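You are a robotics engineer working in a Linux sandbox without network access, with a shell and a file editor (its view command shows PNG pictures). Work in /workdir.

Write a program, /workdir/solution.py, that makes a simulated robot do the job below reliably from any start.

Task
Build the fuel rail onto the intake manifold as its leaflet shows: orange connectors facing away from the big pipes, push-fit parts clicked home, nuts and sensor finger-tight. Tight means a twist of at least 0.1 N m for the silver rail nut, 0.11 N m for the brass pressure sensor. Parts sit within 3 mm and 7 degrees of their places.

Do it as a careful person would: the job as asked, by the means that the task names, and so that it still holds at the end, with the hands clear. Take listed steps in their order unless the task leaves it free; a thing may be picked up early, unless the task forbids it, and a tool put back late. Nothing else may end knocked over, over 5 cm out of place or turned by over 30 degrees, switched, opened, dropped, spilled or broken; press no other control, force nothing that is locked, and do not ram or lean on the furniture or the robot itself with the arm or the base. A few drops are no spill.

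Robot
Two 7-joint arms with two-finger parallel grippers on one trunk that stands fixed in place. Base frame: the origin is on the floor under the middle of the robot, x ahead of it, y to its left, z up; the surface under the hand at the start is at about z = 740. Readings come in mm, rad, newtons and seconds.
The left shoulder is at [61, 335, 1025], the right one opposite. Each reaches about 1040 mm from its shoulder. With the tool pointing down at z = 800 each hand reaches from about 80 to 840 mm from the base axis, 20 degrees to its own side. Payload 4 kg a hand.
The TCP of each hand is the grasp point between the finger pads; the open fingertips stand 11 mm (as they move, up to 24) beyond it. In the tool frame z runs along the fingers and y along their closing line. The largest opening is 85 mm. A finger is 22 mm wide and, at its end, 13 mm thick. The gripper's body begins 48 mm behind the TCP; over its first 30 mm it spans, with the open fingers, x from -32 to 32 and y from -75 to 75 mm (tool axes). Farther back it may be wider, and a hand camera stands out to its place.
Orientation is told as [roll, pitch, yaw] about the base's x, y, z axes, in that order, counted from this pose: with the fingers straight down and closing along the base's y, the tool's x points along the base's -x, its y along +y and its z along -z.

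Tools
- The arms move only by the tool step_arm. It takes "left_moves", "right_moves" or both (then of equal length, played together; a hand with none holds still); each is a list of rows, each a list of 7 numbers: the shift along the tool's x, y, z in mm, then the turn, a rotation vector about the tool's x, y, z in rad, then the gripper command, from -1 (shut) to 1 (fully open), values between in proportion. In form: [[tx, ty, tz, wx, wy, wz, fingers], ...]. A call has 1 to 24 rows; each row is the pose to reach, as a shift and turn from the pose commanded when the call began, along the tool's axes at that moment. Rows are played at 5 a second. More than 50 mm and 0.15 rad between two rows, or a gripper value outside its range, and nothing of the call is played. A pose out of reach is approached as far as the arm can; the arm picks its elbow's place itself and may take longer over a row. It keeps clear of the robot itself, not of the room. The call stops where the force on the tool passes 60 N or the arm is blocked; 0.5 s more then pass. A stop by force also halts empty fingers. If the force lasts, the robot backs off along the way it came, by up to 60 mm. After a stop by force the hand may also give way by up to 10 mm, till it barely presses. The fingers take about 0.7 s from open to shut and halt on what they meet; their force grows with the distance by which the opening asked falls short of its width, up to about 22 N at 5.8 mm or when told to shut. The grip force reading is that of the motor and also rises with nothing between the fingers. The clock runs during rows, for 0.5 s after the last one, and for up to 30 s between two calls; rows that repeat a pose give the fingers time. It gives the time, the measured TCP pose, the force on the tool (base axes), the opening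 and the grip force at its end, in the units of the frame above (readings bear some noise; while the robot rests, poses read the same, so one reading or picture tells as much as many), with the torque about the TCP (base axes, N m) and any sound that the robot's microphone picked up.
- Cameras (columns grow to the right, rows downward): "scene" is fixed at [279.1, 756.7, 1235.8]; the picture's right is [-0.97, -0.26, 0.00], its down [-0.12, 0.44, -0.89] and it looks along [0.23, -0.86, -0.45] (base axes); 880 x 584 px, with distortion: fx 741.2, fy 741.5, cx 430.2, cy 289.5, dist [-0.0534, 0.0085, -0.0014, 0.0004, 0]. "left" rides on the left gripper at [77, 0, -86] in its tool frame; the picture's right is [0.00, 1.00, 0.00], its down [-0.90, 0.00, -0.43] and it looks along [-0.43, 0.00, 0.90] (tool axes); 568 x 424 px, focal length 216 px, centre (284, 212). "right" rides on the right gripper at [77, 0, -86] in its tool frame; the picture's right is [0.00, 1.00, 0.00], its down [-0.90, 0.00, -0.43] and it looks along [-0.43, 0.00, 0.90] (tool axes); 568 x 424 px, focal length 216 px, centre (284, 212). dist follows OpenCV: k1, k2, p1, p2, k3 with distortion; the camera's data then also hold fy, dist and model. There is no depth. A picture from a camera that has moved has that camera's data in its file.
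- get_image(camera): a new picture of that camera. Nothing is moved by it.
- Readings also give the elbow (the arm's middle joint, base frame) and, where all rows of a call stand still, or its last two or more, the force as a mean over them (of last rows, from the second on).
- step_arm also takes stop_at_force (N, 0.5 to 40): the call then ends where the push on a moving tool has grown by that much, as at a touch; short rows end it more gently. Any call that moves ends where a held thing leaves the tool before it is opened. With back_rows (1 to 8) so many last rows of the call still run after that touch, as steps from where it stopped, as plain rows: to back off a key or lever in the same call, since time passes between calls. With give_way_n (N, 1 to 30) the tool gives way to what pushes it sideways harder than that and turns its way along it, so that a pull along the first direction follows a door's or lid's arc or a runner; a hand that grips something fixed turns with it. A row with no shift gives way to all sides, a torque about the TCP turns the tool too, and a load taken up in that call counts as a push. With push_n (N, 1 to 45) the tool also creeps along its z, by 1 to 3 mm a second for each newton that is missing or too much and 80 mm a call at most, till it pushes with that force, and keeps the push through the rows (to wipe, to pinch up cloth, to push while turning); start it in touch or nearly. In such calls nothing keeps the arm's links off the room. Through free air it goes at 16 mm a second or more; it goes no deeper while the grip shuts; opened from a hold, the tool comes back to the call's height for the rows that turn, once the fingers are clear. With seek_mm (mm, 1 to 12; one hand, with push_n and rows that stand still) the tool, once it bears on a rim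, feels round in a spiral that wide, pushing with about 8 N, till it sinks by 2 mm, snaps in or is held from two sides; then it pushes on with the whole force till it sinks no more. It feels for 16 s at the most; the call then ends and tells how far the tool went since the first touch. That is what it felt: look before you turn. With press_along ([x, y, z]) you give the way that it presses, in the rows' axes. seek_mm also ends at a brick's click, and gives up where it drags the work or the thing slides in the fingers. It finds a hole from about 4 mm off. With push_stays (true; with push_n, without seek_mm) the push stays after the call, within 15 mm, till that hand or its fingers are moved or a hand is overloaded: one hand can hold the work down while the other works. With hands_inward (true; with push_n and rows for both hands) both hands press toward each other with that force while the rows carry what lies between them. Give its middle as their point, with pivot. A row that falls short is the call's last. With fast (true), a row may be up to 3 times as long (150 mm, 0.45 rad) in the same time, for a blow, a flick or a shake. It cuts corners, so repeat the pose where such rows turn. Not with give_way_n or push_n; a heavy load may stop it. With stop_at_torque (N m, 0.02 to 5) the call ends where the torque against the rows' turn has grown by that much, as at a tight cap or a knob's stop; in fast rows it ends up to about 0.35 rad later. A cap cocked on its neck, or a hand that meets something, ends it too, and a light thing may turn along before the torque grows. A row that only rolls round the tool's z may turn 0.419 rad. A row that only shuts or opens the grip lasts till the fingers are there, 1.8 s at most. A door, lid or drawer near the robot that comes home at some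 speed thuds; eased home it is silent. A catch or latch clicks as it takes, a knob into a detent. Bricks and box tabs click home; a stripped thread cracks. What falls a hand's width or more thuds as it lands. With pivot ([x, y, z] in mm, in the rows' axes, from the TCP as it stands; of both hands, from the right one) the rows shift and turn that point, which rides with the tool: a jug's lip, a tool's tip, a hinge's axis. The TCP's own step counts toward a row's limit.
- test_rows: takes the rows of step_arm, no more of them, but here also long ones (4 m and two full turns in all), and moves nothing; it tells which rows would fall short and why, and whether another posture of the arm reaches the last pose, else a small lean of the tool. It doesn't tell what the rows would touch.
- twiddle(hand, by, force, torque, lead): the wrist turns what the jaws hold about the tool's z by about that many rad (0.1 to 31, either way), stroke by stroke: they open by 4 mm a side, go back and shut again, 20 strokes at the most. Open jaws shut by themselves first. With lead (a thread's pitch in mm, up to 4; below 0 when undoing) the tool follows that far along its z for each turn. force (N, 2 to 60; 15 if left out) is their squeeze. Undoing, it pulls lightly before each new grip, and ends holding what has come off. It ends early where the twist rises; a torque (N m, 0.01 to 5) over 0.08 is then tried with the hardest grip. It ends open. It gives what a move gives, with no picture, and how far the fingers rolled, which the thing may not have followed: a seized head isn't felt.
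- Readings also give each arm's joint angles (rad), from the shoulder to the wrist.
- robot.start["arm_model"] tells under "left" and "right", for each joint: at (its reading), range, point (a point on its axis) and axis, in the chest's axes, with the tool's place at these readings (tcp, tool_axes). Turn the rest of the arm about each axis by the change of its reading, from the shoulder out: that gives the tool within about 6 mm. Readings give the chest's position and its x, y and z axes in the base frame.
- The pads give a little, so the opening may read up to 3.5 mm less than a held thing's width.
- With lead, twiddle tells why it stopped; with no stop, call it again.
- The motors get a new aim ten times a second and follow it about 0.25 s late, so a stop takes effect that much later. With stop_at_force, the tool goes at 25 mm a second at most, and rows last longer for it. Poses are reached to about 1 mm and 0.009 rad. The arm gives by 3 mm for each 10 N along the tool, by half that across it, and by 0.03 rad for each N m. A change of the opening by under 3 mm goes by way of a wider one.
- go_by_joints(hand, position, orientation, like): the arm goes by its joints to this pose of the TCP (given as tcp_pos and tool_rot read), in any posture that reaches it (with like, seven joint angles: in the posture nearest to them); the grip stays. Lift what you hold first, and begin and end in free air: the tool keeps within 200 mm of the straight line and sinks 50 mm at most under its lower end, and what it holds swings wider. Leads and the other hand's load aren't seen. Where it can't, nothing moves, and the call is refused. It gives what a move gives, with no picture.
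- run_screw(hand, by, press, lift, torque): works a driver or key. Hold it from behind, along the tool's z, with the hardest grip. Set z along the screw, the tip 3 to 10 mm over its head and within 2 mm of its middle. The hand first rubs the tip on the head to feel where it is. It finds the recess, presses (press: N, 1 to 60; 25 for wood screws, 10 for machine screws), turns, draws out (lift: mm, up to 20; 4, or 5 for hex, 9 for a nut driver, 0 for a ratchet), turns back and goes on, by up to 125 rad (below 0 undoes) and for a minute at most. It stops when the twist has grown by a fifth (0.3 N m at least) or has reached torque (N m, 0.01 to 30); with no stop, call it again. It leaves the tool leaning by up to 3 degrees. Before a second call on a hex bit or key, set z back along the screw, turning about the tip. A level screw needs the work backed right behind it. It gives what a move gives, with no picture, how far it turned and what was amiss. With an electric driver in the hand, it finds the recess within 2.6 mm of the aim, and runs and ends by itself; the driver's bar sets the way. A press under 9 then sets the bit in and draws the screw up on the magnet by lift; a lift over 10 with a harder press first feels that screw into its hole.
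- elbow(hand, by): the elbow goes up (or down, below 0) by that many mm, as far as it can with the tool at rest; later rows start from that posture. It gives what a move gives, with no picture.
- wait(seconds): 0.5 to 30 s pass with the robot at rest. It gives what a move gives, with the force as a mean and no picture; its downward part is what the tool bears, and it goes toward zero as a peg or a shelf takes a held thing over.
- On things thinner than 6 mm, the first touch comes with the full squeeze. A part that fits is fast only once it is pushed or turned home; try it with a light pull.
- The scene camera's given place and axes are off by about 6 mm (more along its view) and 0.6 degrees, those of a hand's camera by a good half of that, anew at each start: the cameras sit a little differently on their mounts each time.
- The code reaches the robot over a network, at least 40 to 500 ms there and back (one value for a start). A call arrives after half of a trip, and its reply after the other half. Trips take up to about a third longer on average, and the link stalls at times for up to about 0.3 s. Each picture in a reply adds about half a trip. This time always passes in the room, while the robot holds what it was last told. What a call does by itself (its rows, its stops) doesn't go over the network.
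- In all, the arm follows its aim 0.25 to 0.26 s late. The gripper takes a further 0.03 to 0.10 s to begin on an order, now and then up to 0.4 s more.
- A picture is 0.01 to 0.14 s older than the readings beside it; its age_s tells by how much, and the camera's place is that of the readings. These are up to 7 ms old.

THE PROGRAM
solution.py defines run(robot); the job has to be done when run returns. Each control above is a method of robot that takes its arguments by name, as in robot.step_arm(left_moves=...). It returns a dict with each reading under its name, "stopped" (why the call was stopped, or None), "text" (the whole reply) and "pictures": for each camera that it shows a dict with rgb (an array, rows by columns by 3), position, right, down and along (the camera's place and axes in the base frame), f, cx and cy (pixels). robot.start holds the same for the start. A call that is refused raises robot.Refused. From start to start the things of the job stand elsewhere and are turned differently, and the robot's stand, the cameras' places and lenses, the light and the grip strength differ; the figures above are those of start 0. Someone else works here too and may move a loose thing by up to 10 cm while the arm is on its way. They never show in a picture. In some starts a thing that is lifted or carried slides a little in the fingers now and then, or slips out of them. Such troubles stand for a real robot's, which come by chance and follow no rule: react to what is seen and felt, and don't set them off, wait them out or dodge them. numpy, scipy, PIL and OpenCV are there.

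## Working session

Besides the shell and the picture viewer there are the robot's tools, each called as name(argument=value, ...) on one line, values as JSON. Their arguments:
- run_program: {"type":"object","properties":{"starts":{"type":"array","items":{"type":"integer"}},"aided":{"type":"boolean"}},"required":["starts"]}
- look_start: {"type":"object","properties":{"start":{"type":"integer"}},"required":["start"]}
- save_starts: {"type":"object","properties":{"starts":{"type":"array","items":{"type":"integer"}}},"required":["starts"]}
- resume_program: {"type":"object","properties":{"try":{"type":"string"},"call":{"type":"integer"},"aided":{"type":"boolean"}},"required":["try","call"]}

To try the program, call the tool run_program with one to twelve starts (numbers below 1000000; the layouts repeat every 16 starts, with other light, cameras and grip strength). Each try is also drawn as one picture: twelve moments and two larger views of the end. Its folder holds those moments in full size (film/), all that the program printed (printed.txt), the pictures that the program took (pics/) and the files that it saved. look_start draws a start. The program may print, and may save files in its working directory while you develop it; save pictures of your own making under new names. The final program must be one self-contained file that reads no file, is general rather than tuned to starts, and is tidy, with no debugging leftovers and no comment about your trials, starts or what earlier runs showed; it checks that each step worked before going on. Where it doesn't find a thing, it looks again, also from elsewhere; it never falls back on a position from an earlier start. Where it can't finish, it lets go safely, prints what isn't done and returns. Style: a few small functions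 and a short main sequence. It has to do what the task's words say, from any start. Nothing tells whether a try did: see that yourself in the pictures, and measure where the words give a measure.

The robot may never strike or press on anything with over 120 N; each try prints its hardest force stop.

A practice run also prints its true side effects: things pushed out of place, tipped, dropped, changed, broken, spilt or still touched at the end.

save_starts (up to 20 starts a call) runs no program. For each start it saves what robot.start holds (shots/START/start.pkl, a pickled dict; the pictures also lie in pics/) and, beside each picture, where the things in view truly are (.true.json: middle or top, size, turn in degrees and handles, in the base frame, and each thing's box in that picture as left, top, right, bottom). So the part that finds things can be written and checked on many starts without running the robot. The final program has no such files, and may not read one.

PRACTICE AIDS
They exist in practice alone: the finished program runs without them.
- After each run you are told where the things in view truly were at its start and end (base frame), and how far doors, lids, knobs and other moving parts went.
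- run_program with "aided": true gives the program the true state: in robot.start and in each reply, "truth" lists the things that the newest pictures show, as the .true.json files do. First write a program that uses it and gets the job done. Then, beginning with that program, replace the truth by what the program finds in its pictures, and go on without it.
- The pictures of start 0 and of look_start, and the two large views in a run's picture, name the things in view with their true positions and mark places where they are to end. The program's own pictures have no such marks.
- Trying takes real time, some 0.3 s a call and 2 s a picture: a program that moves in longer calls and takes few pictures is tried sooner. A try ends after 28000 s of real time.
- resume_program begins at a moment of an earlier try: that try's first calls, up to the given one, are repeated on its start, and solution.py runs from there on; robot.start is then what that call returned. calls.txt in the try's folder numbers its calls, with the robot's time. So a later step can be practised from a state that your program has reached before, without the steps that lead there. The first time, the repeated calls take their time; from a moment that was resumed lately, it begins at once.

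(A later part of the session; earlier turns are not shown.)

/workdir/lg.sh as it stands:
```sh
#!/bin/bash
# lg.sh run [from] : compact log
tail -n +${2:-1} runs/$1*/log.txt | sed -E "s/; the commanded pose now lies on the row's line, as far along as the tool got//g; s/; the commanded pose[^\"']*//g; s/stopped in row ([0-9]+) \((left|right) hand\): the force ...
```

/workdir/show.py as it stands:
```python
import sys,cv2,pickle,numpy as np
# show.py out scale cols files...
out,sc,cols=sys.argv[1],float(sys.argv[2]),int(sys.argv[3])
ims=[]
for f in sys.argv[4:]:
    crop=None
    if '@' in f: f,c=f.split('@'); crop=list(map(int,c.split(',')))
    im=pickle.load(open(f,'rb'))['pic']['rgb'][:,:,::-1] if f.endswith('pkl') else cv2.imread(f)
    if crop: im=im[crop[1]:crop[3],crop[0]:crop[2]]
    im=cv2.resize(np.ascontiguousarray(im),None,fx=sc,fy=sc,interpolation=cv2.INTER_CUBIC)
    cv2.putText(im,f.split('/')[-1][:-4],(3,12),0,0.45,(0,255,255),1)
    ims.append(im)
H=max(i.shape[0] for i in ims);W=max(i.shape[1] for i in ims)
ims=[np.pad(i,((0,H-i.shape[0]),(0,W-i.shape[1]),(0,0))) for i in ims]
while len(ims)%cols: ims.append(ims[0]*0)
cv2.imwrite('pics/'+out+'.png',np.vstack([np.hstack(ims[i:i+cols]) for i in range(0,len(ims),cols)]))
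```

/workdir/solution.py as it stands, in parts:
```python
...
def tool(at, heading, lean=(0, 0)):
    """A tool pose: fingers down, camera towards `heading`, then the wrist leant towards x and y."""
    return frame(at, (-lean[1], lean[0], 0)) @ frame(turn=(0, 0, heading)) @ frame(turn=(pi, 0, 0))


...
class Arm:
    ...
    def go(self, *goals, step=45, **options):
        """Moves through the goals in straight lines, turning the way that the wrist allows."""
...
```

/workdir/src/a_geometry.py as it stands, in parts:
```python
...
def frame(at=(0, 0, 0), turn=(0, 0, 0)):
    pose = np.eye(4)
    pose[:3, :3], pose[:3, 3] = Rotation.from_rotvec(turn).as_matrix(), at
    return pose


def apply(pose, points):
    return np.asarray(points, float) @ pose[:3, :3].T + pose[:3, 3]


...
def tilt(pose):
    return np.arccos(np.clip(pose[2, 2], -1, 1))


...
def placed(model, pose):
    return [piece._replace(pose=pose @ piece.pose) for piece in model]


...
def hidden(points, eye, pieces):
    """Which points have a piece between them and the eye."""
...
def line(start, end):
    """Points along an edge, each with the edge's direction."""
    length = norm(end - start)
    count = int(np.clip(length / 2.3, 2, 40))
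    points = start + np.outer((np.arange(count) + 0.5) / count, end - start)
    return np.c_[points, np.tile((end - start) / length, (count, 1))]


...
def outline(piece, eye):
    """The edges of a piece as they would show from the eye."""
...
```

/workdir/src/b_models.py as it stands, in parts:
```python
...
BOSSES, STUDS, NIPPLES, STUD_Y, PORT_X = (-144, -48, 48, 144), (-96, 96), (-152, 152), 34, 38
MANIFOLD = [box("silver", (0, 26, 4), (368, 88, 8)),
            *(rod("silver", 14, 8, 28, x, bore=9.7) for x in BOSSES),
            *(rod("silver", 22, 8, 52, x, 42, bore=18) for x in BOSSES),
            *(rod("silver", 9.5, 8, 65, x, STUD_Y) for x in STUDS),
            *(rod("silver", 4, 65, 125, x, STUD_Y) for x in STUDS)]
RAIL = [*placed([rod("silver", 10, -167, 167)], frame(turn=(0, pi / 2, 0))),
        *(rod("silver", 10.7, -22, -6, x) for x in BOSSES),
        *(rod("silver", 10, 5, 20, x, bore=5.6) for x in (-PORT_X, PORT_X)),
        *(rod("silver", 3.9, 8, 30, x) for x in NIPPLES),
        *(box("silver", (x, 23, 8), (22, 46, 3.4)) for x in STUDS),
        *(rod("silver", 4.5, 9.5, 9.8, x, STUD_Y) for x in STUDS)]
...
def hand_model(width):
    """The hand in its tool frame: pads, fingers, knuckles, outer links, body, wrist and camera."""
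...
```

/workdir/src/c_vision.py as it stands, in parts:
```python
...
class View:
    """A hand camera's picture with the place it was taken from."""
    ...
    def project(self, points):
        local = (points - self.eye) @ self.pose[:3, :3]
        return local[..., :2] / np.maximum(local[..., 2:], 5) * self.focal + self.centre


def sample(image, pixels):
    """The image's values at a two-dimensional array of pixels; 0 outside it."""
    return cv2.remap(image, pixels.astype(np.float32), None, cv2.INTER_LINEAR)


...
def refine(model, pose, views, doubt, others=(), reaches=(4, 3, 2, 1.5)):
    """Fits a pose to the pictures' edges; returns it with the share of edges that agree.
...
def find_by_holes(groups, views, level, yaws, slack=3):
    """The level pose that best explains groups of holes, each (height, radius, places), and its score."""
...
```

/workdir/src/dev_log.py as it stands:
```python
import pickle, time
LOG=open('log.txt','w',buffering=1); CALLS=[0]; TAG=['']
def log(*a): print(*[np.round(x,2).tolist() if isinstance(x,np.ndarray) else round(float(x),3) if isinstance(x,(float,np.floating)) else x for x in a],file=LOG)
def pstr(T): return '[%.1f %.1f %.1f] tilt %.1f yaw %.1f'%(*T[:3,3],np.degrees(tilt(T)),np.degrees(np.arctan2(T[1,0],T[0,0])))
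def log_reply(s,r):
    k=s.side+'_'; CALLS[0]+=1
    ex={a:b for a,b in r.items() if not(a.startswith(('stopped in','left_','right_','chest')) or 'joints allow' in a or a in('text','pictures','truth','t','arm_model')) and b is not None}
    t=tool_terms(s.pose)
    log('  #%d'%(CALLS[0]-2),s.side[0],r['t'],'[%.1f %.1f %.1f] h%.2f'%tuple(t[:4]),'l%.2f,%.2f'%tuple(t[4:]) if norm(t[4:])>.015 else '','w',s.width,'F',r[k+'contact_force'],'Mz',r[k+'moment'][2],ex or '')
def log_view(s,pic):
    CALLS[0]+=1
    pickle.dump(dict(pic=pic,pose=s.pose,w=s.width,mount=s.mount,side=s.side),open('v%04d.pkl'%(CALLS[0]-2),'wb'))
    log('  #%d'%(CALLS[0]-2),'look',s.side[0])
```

View /workdir/pics/s.png

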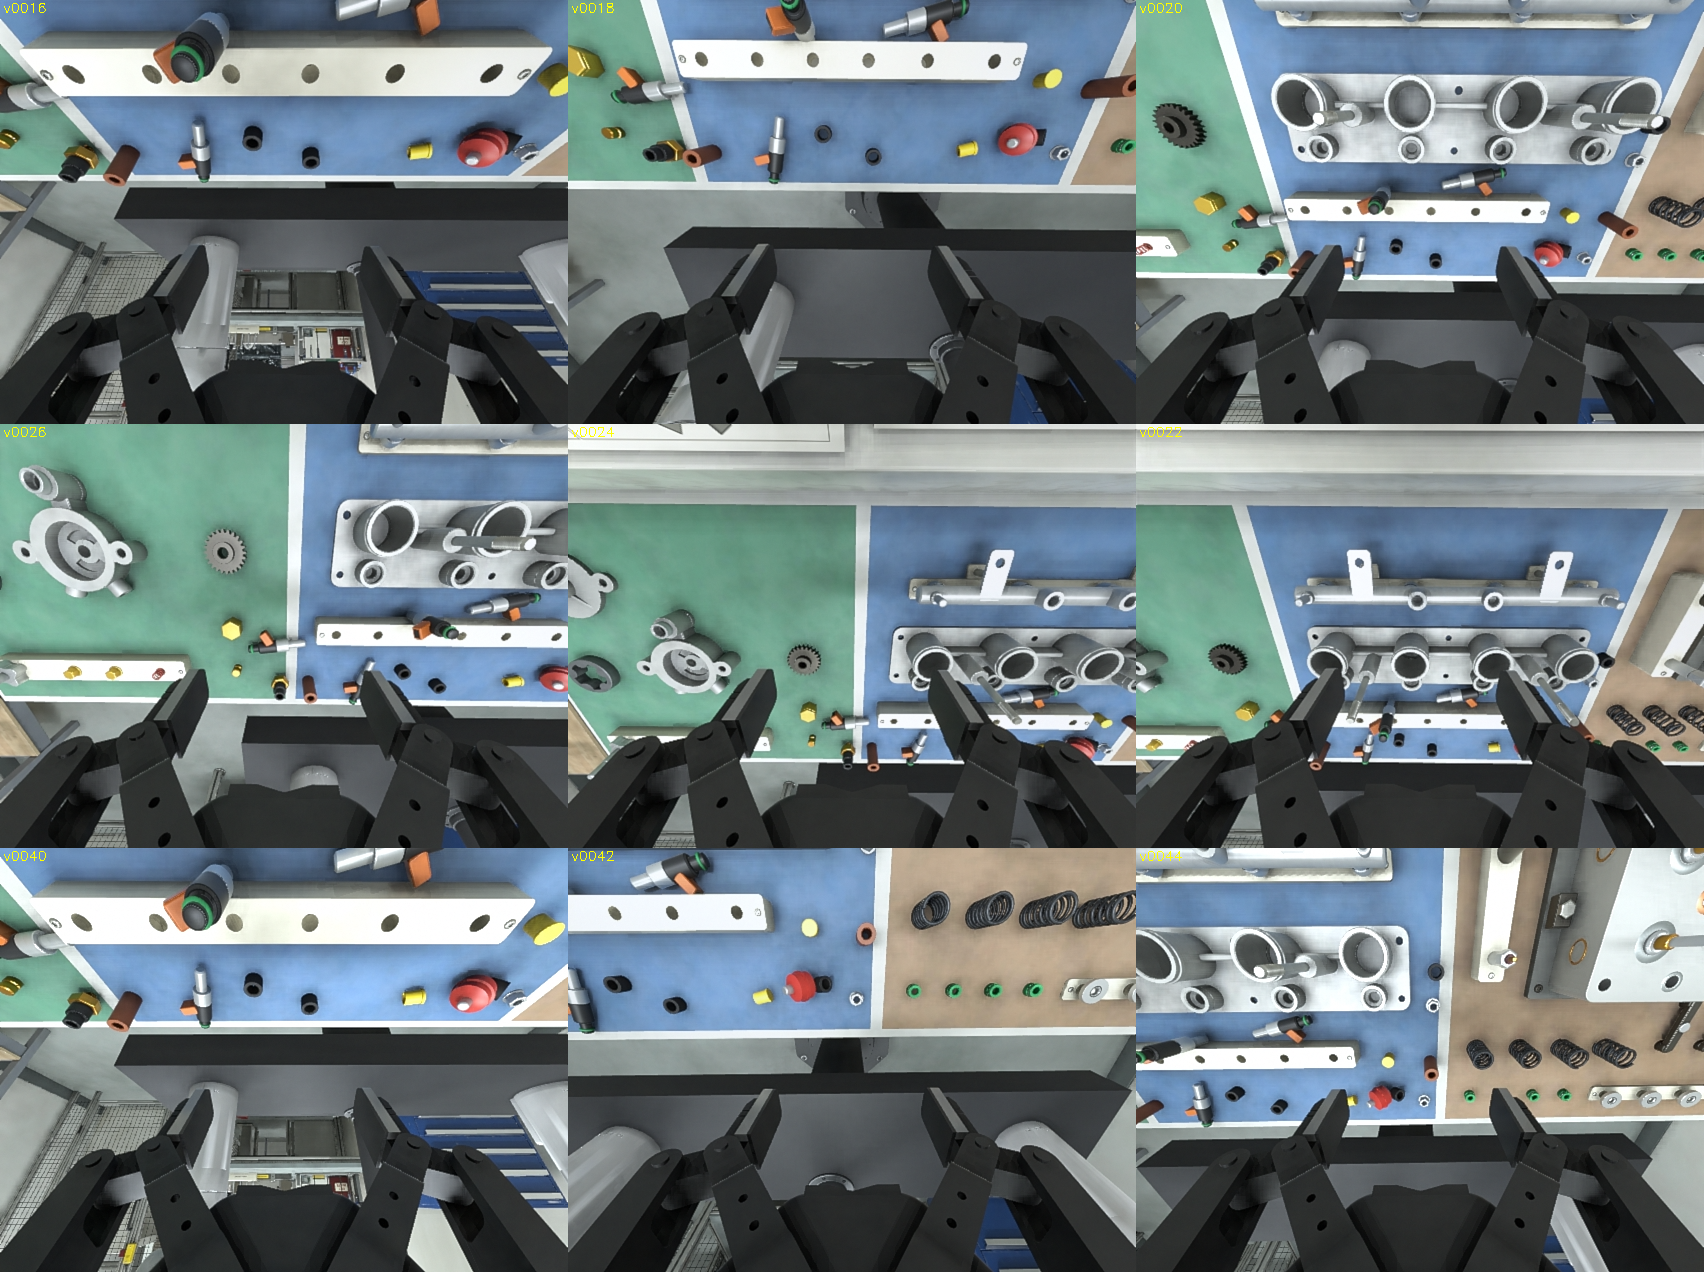

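```bash
cd /workdir && cat > dev/lib.py <<'E'
import sys,glob,re,pickle,json,time,os
os.environ['OMP_NUM_THREADS']='1'
SRC=sorted(f for f in glob.glob('/workdir/src/[a-y]_*.py'))
for f in SRC: exec(compile(open(f).read(),f,'exec'))
def log(*a): print(*[np.round(x,2).tolist() if isinstance(x,np.ndarray) else round(float(x),3) if isinstance(x,(float,np.floating)) else x for x in a])
def pstr(T): return '[%.1f %.1f %.1f] tilt %.1f yaw %.1f'%(*T[:3,3],np.degrees(tilt(T)),np.degrees(np.arctan2(T[1,0],T[0,0])))
def load(f,mount=None):
    d=pickle.load(open(f,'rb')); v=View(d['pic'],d['mount'] if mount is None else mount,placed(hand_model(d['w']),d['pose'])); v.name=f[-9:-4]; v.tool=d['pose']; v.side=d['side']; v.w=d['w']; return v
def survey(s):
    d=glob.glob('/workdir/runs/009_start%d'%s)+glob.glob('/workdir/runs/010_start%d'%s); d=d[0]
    fs=sorted(glob.glob(d+'/v*.pkl')); M={}
    for f in fs:
        p=pickle.load(open(f,'rb')); M[p['side']]=p['mount']
    vs=[load(f,M[pickle.load(open(f,'rb'))['side']]) for f in fs]
    l=[x for x in open(d+'/log.txt') if x.startswith('mount')][-1]
    b=list(map(float,re.findall(r'\[([^\]]*)\] tilt',l)[0].split()))
    return vs,frame(b)
def truth(s):
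    seen={}
    for c in ['scene','left','right']:
        for t in json.load(open(f'/workdir/shots/{s}/pics/000_{c}.true.json'))['things']: seen[(t['name'],tuple(t['centre']))]=t
    return list(seen.values())
def draw(v,items,sc=2,box=None):
    im=cv2.resize(np.ascontiguousarray(v.rgb[:,:,::-1]),None,fx=sc,fy=sc,interpolation=cv2.INTER_CUBIC)
    for pieces in items:
        e=np.vstack([outline(p,v.eye) for p in pieces])[:,:3]; e=e[~hidden(e,v.eye,pieces)]
        for u in (v.project(e)+.5)*sc-.5:
            if abs(u).max()<5000: cv2.circle(im,tuple((u*16).round().astype(int)),10,(255,0,255),-1,cv2.LINE_AA,4)
    if box is not None:
        c,r=box; c=(v.project(np.array(c,float))*sc).astype(int); r=int(r*sc)
        im=cv2.getRectSubPix(im,(2*r,2*r),(float(c[0]),float(c[1])))
    cv2.putText(im,getattr(v,'name',''),(3,12),0,0.45,(0,255,255),1)
    return im
def sheet(ims,cols,name='s'):
    H=max(i.shape[0] for i in ims);W=max(i.shape[1] for i in ims)
    ims=[np.pad(i,((0,H-i.shape[0]),(0,W-i.shape[1]),(0,0))) for i in ims]
    while len(ims)%cols: ims.append(ims[0]*0)
    cv2.imwrite('/workdir/pics/'+name+'.png',np.vstack([np.hstack(ims[i:i+cols]) for i in range(0,len(ims),cols)]))
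E
cat > dev/t1.py <<'E'
exec(open('/workdir/dev/lib.py').read())
Y=np.arange(0,2*pi,0.008)
for s in map(int,sys.argv[1:]):
    vs,bench=survey(s); sv=vs[6:12]+vs[17:]; t0=time.time(); z=bench[2,3]
    T={t['name']:t for t in truth(s)}
    m,sc=find_by_holes([(52,18,[(x,42) for x in BOSSES]),(28,9.7,[(x,0) for x in BOSSES])],sv,z,Y)
    t1=time.time()
    m2,ag=refine(MANIFOLD,m,sv,np.array([2,2,.5,.001,.001,.02]))
    t=T['intake manifold']
    print(s,'M',pstr(m),round(sc,2),pstr(m2),round(ag,2),'err',(apply(m2,(0,26,63))-t['centre']).round(1),t['yaw'],'%.1f %.1f'%(t1-t0,time.time()-t1))
    c=[find_by_holes([(20,5.6,[(-38,0),(38,0)]),(9.7,4.5,[(x,34) for x in STUDS])],sv,z+h,Y) for h in(22,34)]
    r,sc=max(c,key=lambda x:x[1]); r2,ag=refine(RAIL,r,sv,np.array([2,2,2,.05,.01,.02])); t=T['fuel rail']
    print('  R',[round(x[1],2) for x in c],pstr(r2),round(ag,2),'err',(apply(r2,(0,18,4))-t['centre']).round(1),t['yaw'],t['tilt'])
E
python3 dev/t1.py $(seq 0 15)
```

```text
0 M [523.6 -0.0 740.0] tilt 0.0 yaw -89.6 0.93 [523.8 0.3 739.6] tilt 0.0 yaw -89.5 0.83 err [-0.2 -0.5 -0.4] -90.0 5.8 0.8
  R [np.float32(0.59), np.float32(1.01)] [624.8 3.1 773.7] tilt 0.2 yaw -90.0 0.63 err [-0.2  0.1 -0.4] -90.0 0
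1 M [456.1 152.0 739.6] tilt 0.0 yaw -90.0 0.89 [456.5 152.3 739.2] tilt 0.0 yaw -90.1 0.82 err [ 0.5  0.3 -0.8] -90.0 5.6 0.9
  R [np.float32(0.65), np.float32(0.97)] [575.6 152.7 773.0] tilt 0.3 yaw -90.0 0.52 err [ 0.6 -0.3 -0.9] -90.0 0
2 M [460.4 -1.6 739.8] tilt 0.0 yaw -90.5 0.88 [460.6 -1.3 739.5] tilt 0.0 yaw -90.4 0.76 err [-0.4 -0.5 -0.5] -90.0 6.0 0.9
  R [np.float32(0.95), np.float32(0.55)] [636.4 33.0 760.8] tilt 0.6 yaw 98.8 0.57 err [ 0.6  0.2 -1. ] 99.0 0
3 M [555.0 103.0 739.9] tilt 0.0 yaw -90.0 0.89 [555.6 102.6 739.6] tilt 0.0 yaw -90.0 0.76 err [-0.4 -0.4 -0.4] -90.0 5.6 0.8
  R [np.float32(0.98), np.float32(0.63)] [723.6 136.0 760.4] tilt 1.2 yaw 91.9 0.65 err [-0.3 -0.6 -1.2] 92.0 0
4 M [567.2 85.0 739.4] tilt 0.0 yaw -91.4 0.92 [567.5 85.0 739.4] tilt 0.0 yaw -91.4 0.66 err [-0.5 -0.6 -0.6] -91.0 5.7 0.9
  R [np.float32(0.97), np.float32(0.67)] [713.3 127.8 760.0] tilt 1.1 yaw 89.3 0.58 err [-0.6  0.  -1.7] 89.0 0
5 M [506.0 53.0 739.9] tilt 0.0 yaw -90.0 0.88 [505.9 52.7 739.1] tilt 0.1 yaw -90.0 0.81 err [-0.1  0.7 -0.9] -90.0 5.5 0.9
  R [np.float32(0.57), np.float32(1.02)] [625.0 53.1 772.8] tilt 0.5 yaw -90.1 0.52 err [ 0.   0.  -1.1] -90.0 0
6 M [554.5 53.7 739.4] tilt 0.0 yaw 83.4 0.97 [554.3 53.7 739.2] tilt 0.1 yaw 83.2 0.81 err [-0.4 -0.2 -0.8] 83.0 4.8 0.8
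  R [np.float32(0.62), np.float32(0.99)] [625.1 52.7 772.4] tilt 0.5 yaw -89.9 0.53 err [ 0.1 -0.3 -1.5] -90.0 0
7 M [568.7 -33.1 739.7] tilt 0.0 yaw -91.9 0.93 [569.2 -33.0 739.7] tilt 0.0 yaw -91.8 0.82 err [ 0.2  0.2 -0.3] -92.0 5.0 0.8
  R [np.float32(0.66), np.float32(1.04)] [674.9 -47.1 773.6] tilt 0.4 yaw -90.0 0.56 err [-0.1 -0.1 -0.3] -90.0 0
8 M [517.2 53.1 740.1] tilt 0.0 yaw 91.7 1.0 [517.0 52.9 740.0] tilt 0.0 yaw 91.7 0.76 err [ 0.   0.1 -0. ] 92.0 5.2 0.9
  R [np.float32(0.69), np.float32(0.96)] [575.2 102.5 773.4] tilt 0.1 yaw -90.0 0.53 err [ 0.2 -0.5 -0.6] -90.0 0
9 M [520.3 42.0 740.4] tilt 0.0 yaw -89.1 0.87 [520.3 41.8 739.4] tilt 0.0 yaw -88.9 0.85 err [ 0.3  0.3 -0.6] -89.0 5.3 0.9
  R [np.float32(0.57), np.float32(0.98)] [625.1 52.7 773.0] tilt 0.3 yaw -90.0 0.62 err [ 0.1 -0.4 -0.9] -90.0 0
10 M [564.5 -3.0 739.9] tilt 0.0 yaw -88.2 0.86 [564.5 -3.1 739.5] tilt 0.1 yaw -87.9 0.79 err [ 0.4 -0.1 -0.4] -88.0 5.4 0.9
  R [np.float32(0.58), np.float32(0.95)] [675.4 3.1 773.8] tilt 0.5 yaw -90.1 0.54 err [ 0.4  0.1 -0.1] -90.0 0
11 M [506.0 103.0 740.2] tilt 0.0 yaw -90.0 0.88 [505.9 102.7 739.6] tilt 0.0 yaw -90.0 0.8 err [-0.   0.6 -0.4] -90.0 5.3 0.9
  R [np.float32(1.02), np.float32(0.72)] [667.9 55.3 760.8] tilt 0.6 yaw -90.6 0.68 err [-0.1  0.1 -1.3] -91.0 0
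12 M [408.0 86.0 739.5] tilt 0.0 yaw -90.0 0.9 [408.5 85.8 739.2] tilt 0.0 yaw -89.9 0.79 err [ 0.5 -0.2 -0.8] -90.0 5.0 0.8
  R [np.float32(0.73), np.float32(1.03)] [525.6 103.1 773.5] tilt 0.1 yaw -90.0 0.52 err [ 0.6  0.1 -0.5] -90.0 0
13 M [502.4 112.4 739.7] tilt 0.0 yaw -90.5 0.89 [502.7 112.3 739.7] tilt 0.0 yaw -90.6 0.8 err [-0.3  0.  -0.3] -91.0 4.7 0.9
  R [np.float32(0.67), np.float32(1.02)] [625.0 103.0 772.7] tilt 0.6 yaw -90.0 0.56 err [-0.1 -0.  -1.2] -90.0 0
14 M [450.6 -39.7 739.7] tilt 0.0 yaw -91.9 0.89 [450.7 -39.5 739.5] tilt 0.1 yaw -92.0 0.79 err [-0.2  0.6 -0.5] -92.0 3.9 0.7
  R [np.float32(0.77), np.float32(0.99)] [575.0 -47.0 772.3] tilt 0.7 yaw -89.9 0.55 err [-0.   0.  -1.4] -90.0 0
15 M [519.9 -29.8 739.4] tilt 0.0 yaw -87.3 0.9 [520.1 -29.3 739.3] tilt 0.1 yaw -87.4 0.73 err [ 0.1 -0.2 -0.7] -87.0 4.2 0.8
  R [np.float32(1.0), np.float32(0.58)] [706.3 -54.3 760.3] tilt 0.2 yaw 91.4 0.58 err [ 0.3 -0.7 -1.8] 91.0 0
```

```bash
cd /workdir && cat dev/arm.py dev/x4.py; ./lg.sh 008 | tail -42 | cut -c1-220
```

```text
DOWN=np.diag([-1.,1,-1])
def wrap(a): return (a+np.pi)%(2*np.pi)-np.pi
def rotvec(R): return Rotation.from_matrix(R).as_rotvec()
def tool(at,heading,lean=(0,0)):
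    """Tool pose: camera towards `heading`, then the hand's back leaning by `lean` (rad) towards x, y."""
    return frame(at,(-lean[1],lean[0],0))@frame(turn=(0,0,heading))@frame(turn=(np.pi,0,0))
def coords(T):
    back=-T[:3,2]; lean=back[:2]*np.arccos(np.clip(back[2],-1,1))/(np.hypot(*back[:2])+1e-12)
    x=frame(turn=(lean[1],-lean[0],0))[:3,:3]@T[:3,0]
    return np.r_[T[:3,3],np.arctan2(x[1],x[0]),lean]
def shifted(T,d): return frame(d)@T
def tip(width): return 24-.93*(57-np.sqrt(57**2-(width/2-5)**2))
LOG=open('log.txt','w',buffering=1)
def log(*a): print(*[np.round(x,2).tolist() if isinstance(x,np.ndarray) else round(x,3) if isinstance(x,float) else x for x in a],file=LOG)
class Arm:
    def __init__(s,robot,side):
        s.robot,s.side=robot,side; m=robot.start['arm_model'][side] if 'arm_model' in robot.start else None
        s.sign=1 if side=='left' else -1
        s.shoulder=np.array([60,335*s.sign,1025.]); s.note(robot.start); s.opening=85 if s.width>80 else 0
    def note(s,r):
        s.reply=r; k=s.side+'_'
        s.pose=frame(r[k+'tcp_pos']); s.pose[:3,:3]=Rotation.from_euler('xyz',r[k+'tool_rot']).as_matrix()@DOWN
        s.width,s.force,s.joints=r[k+'gripper_width'],np.array(r[k+'contact_force']),r[k+'joint angles']
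        ex={a:b for a,b in r.items() if not(a.startswith(("stopped in",'left_','right_','chest')) or 'joints allow' in a or a in('text','pictures','truth','t','arm_model')) and b is not None}
        log(s.side[0],r['t'],coords(s.pose),'w',s.width,r[k+'gripper_force'],'F',s.force,'M',r[k+'moment'],ex or '')
        return r
    def bearing(s,T):
        d=apply(T,np.array([0,0,-310.]))-s.shoulder; return np.arctan2(d[1],d[0])
    def play(s,poses,**kw):
        rows=[[*map(float,np.r_[D[:3,3],rotvec(D[:3,:3])]),s.opening/42.5-1] for D in(inv(s.pose)@T for T in poses)]
        return s.note(s.robot.step_arm(**{s.side+'_moves':rows},**kw))
    def go(s,*goals,step=45,**kw):
        a=coords(s.pose); mid=s.bearing(s.pose)-s.sign*s.joints[6]; a[3]=mid+wrap(a[3]-mid); path=[]
        for T in goals:
            b=coords(T); mid=s.bearing(T); b[3]=mid+wrap(b[3]-mid)
            n=int(max(np.linalg.norm((b-a)[:3])/step,(abs(b[3]-a[3])+np.hypot(*(b-a)[4:]))/.125))+1
            path+=[a+(b-a)*k/n for k in range(1,n+1)]; a=b
        while path:
            n=1
            while n<min(24,len(path)) and abs(path[n][3]-path[0][3])+np.hypot(*(path[n]-path[0])[4:])<2: n+=1
            r=s.play([tool(q[:3],q[3],q[4:]) for q in path[:n]],**kw); path=path[n:]
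            if r['stopped']: break
        return r
    def settle(s,T,tol=.4,tries=4):
        for _ in range(tries):
            d=T[:3,3]-s.pose[:3,3]
            if np.hypot(*d[:2])<tol and abs(d[2])<1: break
            s.play([shifted(s.pose,.8*d)] if np.linalg.norm(rotvec(T[:3,:3].T@s.pose[:3,:3]))<.009 else [T])
    def travel(s,T,z=930):
        up=lambda T:shifted(T,(0,0,max(0,z-T[2,3])))
        s.go(up(s.pose),up(T),T)
    def grip(s,w):
        s.opening=w; return s.play([s.pose])
    def look(s,tag):
        r=s.robot.get_image(camera=s.side); pic=r['pictures'][s.side]
        pickle.dump(dict(pic=pic,pose=s.pose,truth=r.get('truth'),w=s.width,other=[a.pose for a in ARMS]),open(tag+'.pkl','wb'))
        return pic
ARMS=[]
M=frame((523.8,.44,740),(0,0,np.radians(-89.5)))
def at(x,y,z): return apply(M,np.array([x,y,z*1.]))
def pick(L,x,y,z,h,w):
    L.grip(w); T=tool((x,y,z+24),h); L.travel(shifted(T,(0,0,35))); L.go(T); L.settle(T); L.grip(0); log('picked'); return L.pose[2,3]
def over(L,p,h):
    T=tool(p,h); L.travel(shifted(T,(0,0,15)),z=950); L.go(T); L.settle(T,.3,5); log('over',np.array(p)); return T
def run(robot):
    L,R=Arm(robot,'left'),Arm(robot,'right'); ARMS.extend([L,R])
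    R.go(tool((380,-480,1060),0))
    for k,(x,y,bx) in enumerate([(358,-10,48),(381,195,-144),(435,254,-48),(432,-204,144)]):
        z=pick(L,x,y,755-[7,4,7,7][k],0,30)-740
        T=over(L,at(bx,0,28+3+z),0); L.look(f'g{k}')
        if k==3: T=shifted(T,(2,1.5,0)); L.go(T)
        L.go(shifted(T,(0,0,-20)),stop_at_force=5,step=4); log('bottom at',L.pose[2,3]-z-740)
        if k==3: L.play([L.pose]*2,push_n=10,seek_mm=4); log('bottom at',L.pose[2,3]-z-740)
        if k in(0,1):
            for f in(10,20,30): L.play([L.pose]*5,push_n=f); log('bottom at',L.pose[2,3]-z-740)
        L.grip(28); L.go(tool(at(bx,0,24+45),0)); L.look(f'g{k}b'); L.grip(0)
        for f in(4,12,25):
            L.go(tool(at(bx,0,24+24),0),stop_at_force=f,step=4); log('top at',L.pose[2,3]-764)
        L.go(tool(at(bx,0,24+80),0))
    for k,(x,y,bx) in enumerate([(362,-83,-96)]):
        z=pick(L,x,y,780-14,0,30)-740
        T=over(L,at(bx,34,126+3+z),0); L.look(f's{k}')
        L.go(shifted(T,(0,0,-70)),stop_at_force=5,step=5); log('bottom at',L.pose[2,3]-z-740)
        L.grip(28); L.go(shifted(T,(0,0,10)))
l 124.8 [524.5, -143.8, 803.0, 0.0] w 17.8 21.9 F [0.3, -0.7, -0.3] Mz 0.02 
l 125.8 [525.6, -143.3, 802.1, 0.0] w 17.8 22.0 F [0.6, 0.5, 0.2] Mz 0.0 
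l 126.8 [525.5, -143.4, 803.0, 0.0] w 17.8 22.1 F [-0.2, 0.7, -0.2] Mz 0.0 
l 127.7 [525.5, -143.4, 802.8, 0.0] w 17.8 22.5 F [-0.2, 0.2, 0.9] Mz -0.02 
l 128.7 [525.5, -143.4, 802.9, 0.0] w 17.8 21.7 F [0.2, -0.1, 0.1] Mz -0.03 
over [525.06, -143.55, 802.7]
l 130.1 [526.1, -142.1, 802.3, 0.0] w 17.8 22.1 F [-0.6, -0.2, 0.7] Mz -0.02 
l 131.5 [526.5, -142.2, 799.7, -0.0] w 17.8 21.8 F [-1.3, -0.5, 0.6] Mz 0.02 {"STOP3"
bottom at 28.0
l 140.3 [528.2, -143.0, 792.7, -0.0] w 17.2 21.9 F [-0.1, 0.7, 2.1] Mz 0.02 {'stopped in row 2 (left hand): it sank and bears again, or is held from two sides', 'the left tool went since the first touch': [1.6, -1.0, -6.
bottom at 21.0
l 141.5 [528.1, -143.0, 792.4, -0.0] w 27.3 0.0 F [-0.2, -0.5, -0.7] Mz 0.01 
l 142.5 [525.4, -143.8, 807.5, -0.0] w 27.3 0.2 F [-0.5, -0.5, -0.5] Mz 0.01 
l 144.1 [526.1, -143.2, 808.5, -0.0] w 0.0 17.5 F [0.1, 0.8, -0.2] Mz 0.0 
l 145.9 [524.4, -143.7, 799.8, -0.0] w 0.0 12.1 F [-1.4, 0.8, -0.1] Mz -0.02 {"STOP5"
top at 35.8
l 147.4 [525.4, -143.8, 800.0, -0.0] w 0.0 11.9 F [0.4, 0.2, -0.1] Mz -0.01 {"STOP3"
top at 36.0
l 149.0 [525.3, -143.7, 799.8, 0.0] w 0.0 12.4 F [-4.2, 4.6, 16.7] Mz 0.08 
top at 35.8
l 150.0 [524.9, -143.6, 831.1, 0.01] w 0.0 17.6 F [-0.8, 0.3, -2.5] Mz 0.03 
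l 151.4 [525.2, -144.3, 832.3, 0.0] w 30.0 0.1 F [0.4, -0.2, 0.3] Mz 0.01 
l 154.3 [362.0, -82.1, 824.7, -0.0] w 30.0 0.0 F [0.5, -0.1, -0.7] Mz -0.01 
l 155.3 [362.9, -82.2, 788.7, -0.0] w 30.0 0.1 F [-0.7, 0.5, -0.5] Mz 0.04 
l 156.3 [361.9, -83.4, 789.7, -0.0] w 30.0 0.0 F [0.0, 0.3, 0.1] Mz -0.02 
l 157.4 [362.1, -83.1, 791.0, -0.0] w 30.0 0.0 F [0.2, -0.4, -0.7] Mz 0.02 
l 158.4 [360.5, -82.6, 789.6, -0.0] w 30.0 0.1 F [0.7, -0.3, -0.2] Mz -0.04 
l 159.4 [362.3, -83.2, 790.7, -0.0] w 30.0 0.0 F [-0.3, 0.4, 0.8] Mz 0.04 
l 160.6 [362.3, -83.2, 790.6, -0.0] w 17.6 22.1 F [-0.5, 0.3, -0.2] Mz 0.04 
picked
l 163.6 [557.0, 98.3, 934.9, 0.01] w 17.6 21.5 F [0.2, 0.6, -0.5] Mz 0.01 
l 164.6 [557.3, 95.9, 920.1, -0.01] w 17.6 22.0 F [0.9, 0.1, 0.0] Mz -0.03 
l 165.5 [556.9, 97.1, 920.1, -0.0] w 17.6 21.7 F [-0.2, 0.0, -0.5] Mz 0.02 
l 166.5 [555.9, 96.9, 919.1, -0.0] w 17.6 21.4 F [-0.1, 1.2, 0.4] Mz -0.02 
l 167.5 [556.9, 97.4, 920.2, -0.0] w 17.6 21.6 F [-0.2, -0.1, -0.2] Mz 0.0 
l 168.5 [556.7, 95.7, 919.9, -0.0] w 17.6 21.6 F [0.4, 0.1, -0.1] Mz 0.04 
l 169.5 [557.5, 97.2, 919.7, -0.0] w 17.6 21.4 F [0.1, 0.3, 0.1] Mz 0.0 
over [556.96, 96.73, 919.6]
l 171.3 [556.3, 97.2, 916.0, -0.0] w 17.6 21.3 F [0.4, -0.1, 0.6] Mz -0.02 {"STOP3"
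bottom at 125.4
l 172.4 [556.4, 97.2, 916.0, -0.0] w 27.5 0.0 F [-0.4, -0.6, -1.3] Mz -0.01 
l 173.4 [557.7, 95.7, 930.6, 0.0] w 27.5 0.0 F [0.2, 0.6, 0.3] Mz 0.02 
```

```bash
cd /workdir && cat > mk.sh <<'E'
#!/bin/bash
# mk.sh extra.py... : dev build of solution.py
cat src/[a-y]_*.py src/dev_log.py "$@" > solution.py; python3 -m py_compile solution.py && rm -rf __pycache__
E
chmod +x mk.sh; cat > dev/x6.py <<'E'
def run(robot):
    L,R=Arm(robot,'left'),Arm(robot,'right')
    R.go(R.home); T=tool((556,97,930),0); L.go(T)
    cmd=np.zeros(3); p0=L.pose[:3,3].copy()
    def mv(d,n=1,**kw):
        nonlocal cmd
        d=np.array(d,float); cmd=cmd+d; t=T[:3,:3].T@d
        r=robot.step_arm(left_moves=[[*map(float,t),0,0,0,1]]*n,**kw)
        print_.append('%s n%d -> %s r%s'%(d,n,(np.array(r['left_tcp_pos'])-p0-cmd).round(1),np.array(r['left_tool_rot'])*1000))
    print_=[]
    for d in [(0,.4,0)]*3+[(0,-.4,0)]*3+[(.4,0,0)]*3+[(-.4,0,0)]*3+[(0,0,0)]*2+[(0,0,-3)]*4+[(0,0,12)]+[(0,.5,-3),(0,-.5,-3),(.5,0,-3),(-.5,0,-3),(0,0,12)]: mv(d)
    for d in [(0,1,0),(0,-1,0),(1,0,0),(-1,0,0),(0,0,-3),(0,0,-3),(0,0,6),(0,0,-6),(0,0,6)]: mv(d,6)
    for d in [(0,0,-10),(0,0,-10),(0,0,20),(0,0,-10),(0,0,-10)]: mv(d,1,stop_at_force=5)
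    print('\n'.join(print_))
E
./mk.sh dev/x6.py
```

```text
(no output)
```

run_program(starts=[0])

```text
start 0: the program ran to its end; ended at 61 s after 42 calls; force stops 0; side effects: none; picture: runs/011_start0/film.png
truly, at the start (base frame, mm): intake manifold middle [550.0, 1.0, 803.0], turned -90.0 degrees; fuel rail middle [643.0, 3.0, 778.0], turned -90.0 degrees; injector grommet middle [381.0, 195.0, 747.0], turned 130.0 degrees; injector grommet middle [358.0, -10.0, 747.0], turned -179.0 degrees; injector grommet middle [432.0, -204.0, 747.0], turned 174.0 degrees; injector grommet middle [435.0, 254.0, 747.0], turned 137.0 degrees; rail spacer middle [362.0, -83.0, 760.0], turned -148.0 degrees; rail spacer middle [480.0, -284.0, 760.0], turned -66.0 degrees; brass pressure sensor middle [330.0, -221.0, 760.0], turned 144.0 degrees; red pulse damper middle [368.0, 144.0, 757.0], turned -89.0 degrees; fuel injector middle [360.0, 92.0, 748.0], turned 178.0 degrees; fuel injector middle [495.0, 240.0, 748.0], turned -167.0 degrees; fuel injector middle [322.0, 183.0, 748.0], turned -150.0 degrees; fuel injector middle [699.0, 7.0, 748.0], turned 0.0 degrees; silver rail nut middle [381.0, -201.0, 745.0], turned 9.0 degrees; yellow dust cap middle [478.0, -6.0, 749.0], turned 65.0 degrees
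truly, at the end (base frame, mm): intake manifold middle [550.0, 1.0, 803.0], turned -90.0 degrees; fuel rail middle [643.0, 3.0, 778.0], turned -90.0 degrees; injector grommet middle [381.0, 195.0, 747.0], turned 130.0 degrees; injector grommet middle [358.0, -10.0, 747.0], turned -179.0 degrees; injector grommet middle [432.0, -204.0, 747.0], turned 174.0 degrees; injector grommet middle [435.0, 254.0, 747.0], turned 137.0 degrees; rail spacer middle [362.0, -83.0, 760.0], turned -148.0 degrees; rail spacer middle [480.0, -284.0, 760.0], turned -66.0 degrees; brass pressure sensor middle [330.0, -221.0, 760.0], turned 144.0 degrees; red pulse damper middle [368.0, 144.0, 757.0], turned -89.0 degrees; fuel injector middle [360.0, 92.0, 748.0], turned 178.0 degrees; fuel injector middle [495.0, 240.0, 748.0], turned -167.0 degrees; fuel injector middle [322.0, 183.0, 748.0], turned -150.0 degrees; fuel injector middle [699.0, 7.0, 748.0], turned 0.0 degrees; silver rail nut middle [381.0, -201.0, 745.0], turned 9.0 degrees; yellow dust cap middle [478.0, -6.0, 749.0], turned 65.0 degrees
n1 -> [-0.3  0.4  0.4] r[ 3.00e+00 -2.00e+00 -3.14e+03]
[ 0.  -0.4  0. ] n1 -> [ 0.1  0.8 -0.5] r[ 3.00e+00 -2.00e+00 -3.14e+03]
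[ 0.  -0.4  0. ] n1 -> [-0.1  0.   0.3] r[ 3.000e+00 -2.000e+00 -3.141e+03]
[ 0.  -0.4  0. ] n1 -> [-0.1  0.5  0.1] r[ 3.00e+00 -2.00e+00 -3.14e+03]
[0.4 0.  0. ] n1 -> [0.5 1.  0.4] r[ 3.00e+00 -2.00e+00 -3.14e+03]
[0.4 0.  0. ] n1 -> [0.1 1.  0.2] r[ 3.00e+00 -2.00e+00 -3.14e+03]
[0.4 0.  0. ] n1 -> [0.8 1.2 0.3] r[ 3.00e+00 -2.00e+00 -3.14e+03]
[-0.4  0.   0. ] n1 -> [-0.1  0.8  0.2] r[ 3.000e+00 -2.000e+00 -3.141e+03]
[-0.4  0.   0. ] n1 -> [0.4 0.8 0.3] r[ 3.00e+00 -2.00e+00 -3.14e+03]
[-0.4  0.   0. ] n1 -> [-0.1  0.5  0.2] r[ 3.00e+00 -2.00e+00 -3.14e+03]
[0. 0. 0.] n1 -> [-0.1  0.6  0.2] r[ 3.00e+00 -2.00e+00 -3.14e+03]
[0. 0. 0.] n1 -> [-0.1  0.6  0.2] r[ 3.00e+00 -2.00e+00 -3.14e+03]
[ 0.  0. -3.] n1 -> [ 0.1  0.4 -0.4] r[ 3.00e+00 -3.00e+00 -3.14e+03]
[ 0.  0. -3.] n1 -> [ 0.1  0.5 -0.7] r[ 3.00e+00 -3.00e+00 -3.14e+03]
[ 0.  0. -3.] n1 -> [0.6 0.1 0.1] r[ 3.00e+00 -2.00e+00 -3.14e+03]
[ 0.  0. -3.] n1 -> [0.5 0.3 0.9] r[ 3.00e+00 -2.00e+00 -3.14e+03]
[ 0.  0. 12.] n1 -> [-0.   0.6  0.4] r[ 3.00e+00 -2.00e+00 -3.14e+03]
[ 0.   0.5 -3. ] n1 -> [-0.4 -0.  -0.1] r[ 2.00e+00 -3.00e+00 -3.14e+03]
[ 0.  -0.5 -3. ] n1 -> [-0.   0.6  0.9] r[ 3.00e+00 -2.00e+00 -3.14e+03]
[ 0.5  0.  -3. ] n1 -> [-0.4  0.5  0.2] r[ 3.00e+00 -2.00e+00 -3.14e+03]
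[-0.5  0.  -3. ] n1 -> [-0.3  0.2  0. ] r[ 3.000e+00 -2.000e+00 -3.141e+03]
[ 0.  0. 12.] n1 -> [-0.   1.7  1. ] r[ 3.00e+00 -2.00e+00 -3.14e+03]
[0. 1. 0.] n6 -> [0.1 0.5 0.8] r[ 3.00e+00 -2.00e+00 -3.14e+03]
[ 0. -1.  0.] n6 -> [ 0.3  0.2 -0.3] r[ 3.00e+00 -2.00e+00 -3.14e+03]
[1. 0. 0.] n6 -> [0.5 0.6 0.3] r[ 3.00e+00 -2.00e+00 -3.14e+03]
[-1.  0.  0.] n6 -> [0.3 0.  0. ] r[ 3.00e+00 -2.00e+00 -3.14e+03]
[ 0.  0. -3.] n6 -> [0.5 0.2 0.7] r[ 3.00e+00 -2.00e+00 -3.14e+03]
[ 0.  0. -3.] n6 -> [0.3 0.3 0.3] r[ 3.00e+00 -2.00e+00 -3.14e+03]
[0. 0. 6.] n6 -> [-0.2  0.7 -0.1] r[ 2.00e+00 -2.00e+00 -3.14e+03]
[ 0.  0. -6.] n6 -> [-0.6  0.3 -0.2] r[ 3.00e+00 -2.00e+00 -3.14e+03]
[0. 0. 6.] n6 -> [-0.1  0.4  0.4] r[ 3.00e+00 -2.00e+00 -3.14e+03]
[  0.   0. -10.] n1 -> [-0.3 -0.1 -0.6] r[ 3.00e+00 -2.00e+00 -3.14e+03]
[  0.   0. -10.] n1 -> [-0.3  0.6 -0.6] r[ 3.00e+00 -3.00e+00 -3.14e+03]
[ 0.  0. 20.] n1 -> [ 0.2  0.5 -0.2] r[ 3.00e+00 -2.00e+00 -3.14e+03]
[  0.   0. -10.] n1 -> [0.4 0.4 0.1] r[ 3.00e+00 -3.00e+00 -3.14e+03]
[  0.   0. -10.] n1 -> [0.8 0.4 0.4] r[ 2.00e+00 -3.00e+00 -3.14e+03]
```

```bash
cd /workdir
d=runs/010_start15; python3 show.py s 1.4 2 shots/15/pics/000_scene.png@0,60,600,480 $d/v0009.pkl $d/v0012.pkl $d/v0022.pkl; ls $d
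```

```text
calls.txt
film
film.png
log.txt
pics
printed.txt
solution.py
v0005.pkl
v0007.pkl
v0009.pkl
v0012.pkl
v0014.pkl
v0016.pkl
v0018.pkl
v0020.pkl
v0022.pkl
v0024.pkl
v0026.pkl
v0028.pkl
v0031.pkl
v0033.pkl
v0036.pkl
v0038.pkl
v0040.pkl
v0042.pkl
v0044.pkl
v0046.pkl
```

View /workdir/pics/s.png

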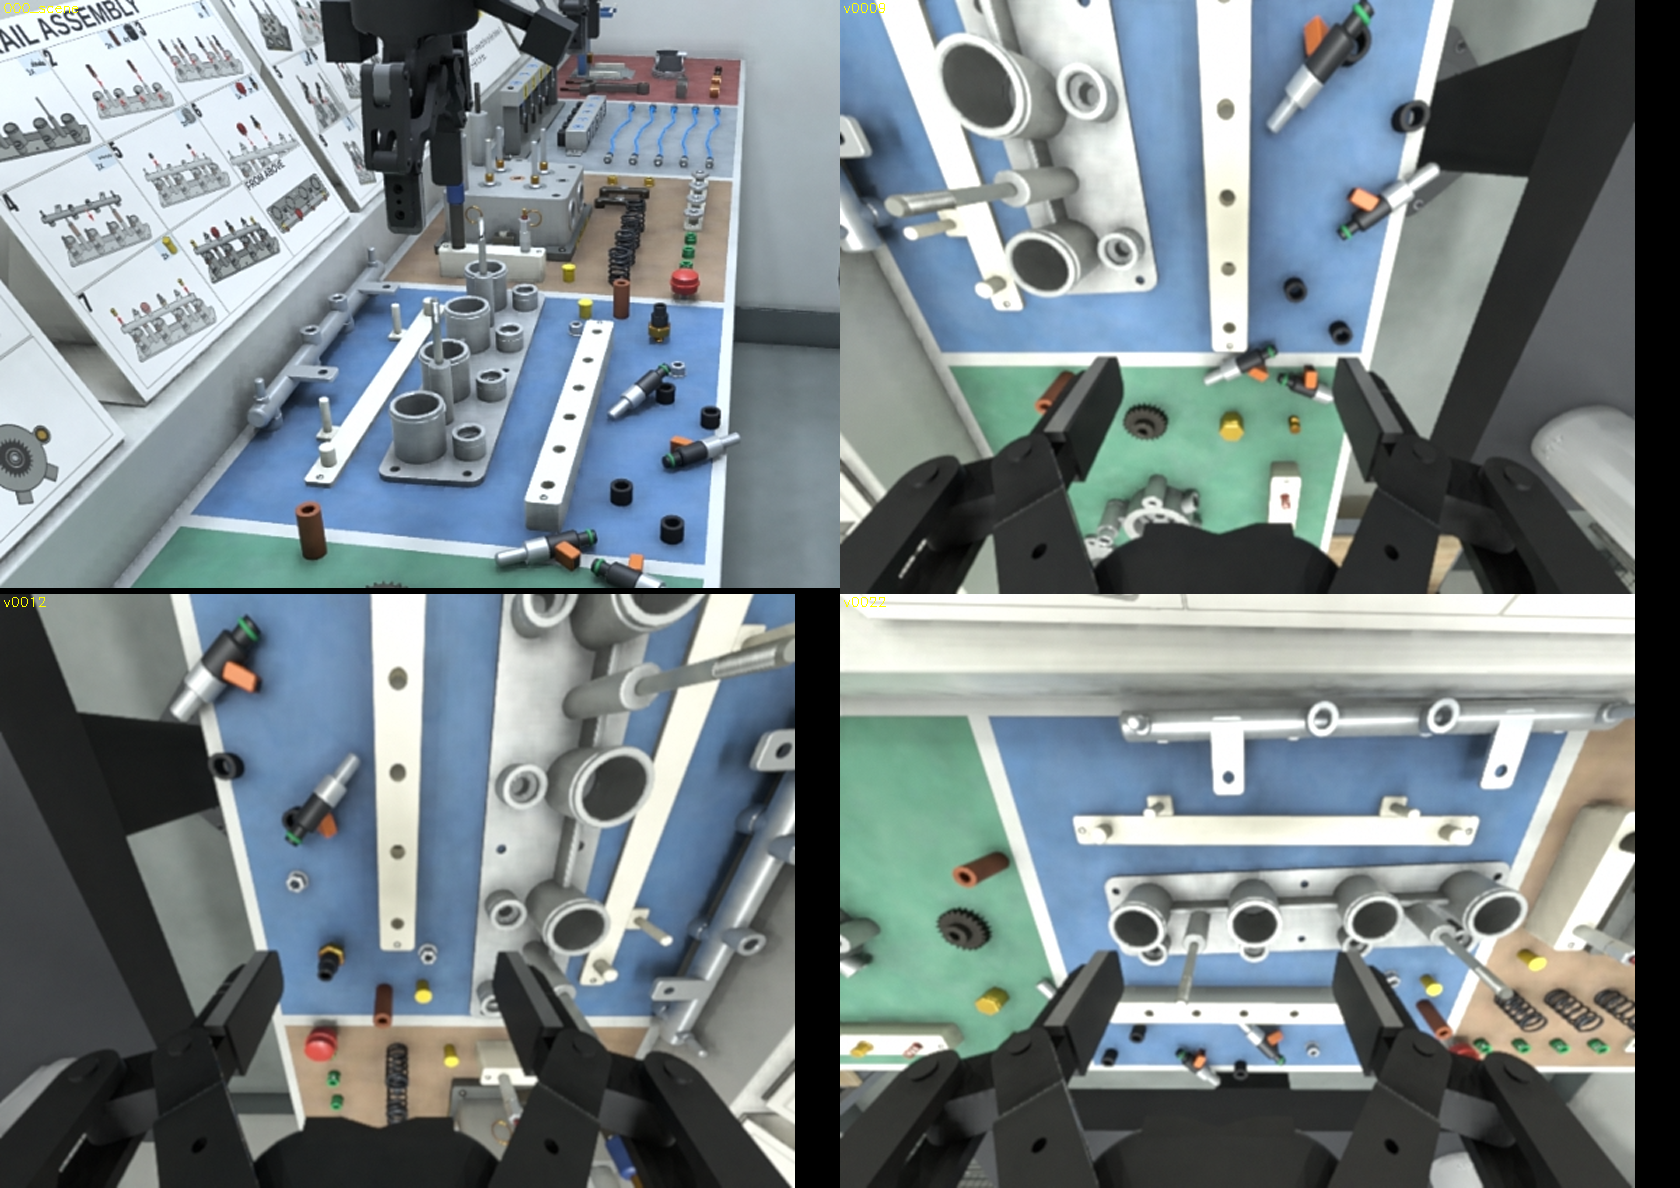

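```bash
cd /workdir && cat > dev/t2.py <<'E'
exec(open('/workdir/dev/lib.py').read())
s=int(sys.argv[1]); vs,bench=survey(s)
# brightness as a function of the angle in the x-z plane, per view, drawn as rays
X,Z=np.meshgrid(np.arange(240,380,.25),np.arange(130,-10,-.25))
ims=[]
for v,ys in ((vs[8],(200,240)),(vs[9],(200,260)),(vs[2],(220,300)),(vs[3],(-260,-200))):
    acc=0
    for y in np.linspace(*ys,9):
        acc=acc+sample(v.rgb.astype(np.float32),v.project(apply(bench,np.dstack([X,0*X+y,Z]))))/9
    g=np.abs(cv2.Sobel(acc.mean(2),cv2.CV_32F,1,0))+np.abs(cv2.Sobel(acc.mean(2),cv2.CV_32F,0,1))
    ims.append((acc[:,:,::-1].astype(np.uint8),np.clip(g*25,0,255).astype(np.uint8))); print(v.name,apply(inv(bench),v.eye).round())
o=np.dstack([ims[0][1],ims[2][1],ims[3][1]])
out=[ims[0][0],ims[2][0],ims[3][0],o]
for im in out:
    im=im
for i,im in enumerate(out):
    im=np.ascontiguousarray(im); out[i]=im
    for x in range(240,380,20): cv2.putText(im,str(x),(int((x-240)*4),555),0,.4,(0,255,255)); cv2.line(im,(int((x-240)*4),0),(int((x-240)*4),560),(0,120,120))
    for z in range(0,130,20): cv2.putText(im,str(z),(0,int((130-z)*4)),0,.4,(0,255,255)); cv2.line(im,(0,int((130-z)*4)),(560,int((130-z)*4)),(0,120,120))
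sheet(out,2)
E
python3 dev/t2.py 0
```

```text
v0022 [246.  39. 254.]
v0024 [245. 235. 259.]
v0009 [ -1.  59. 235.]
v0012 [  8.  35. 233.]
```

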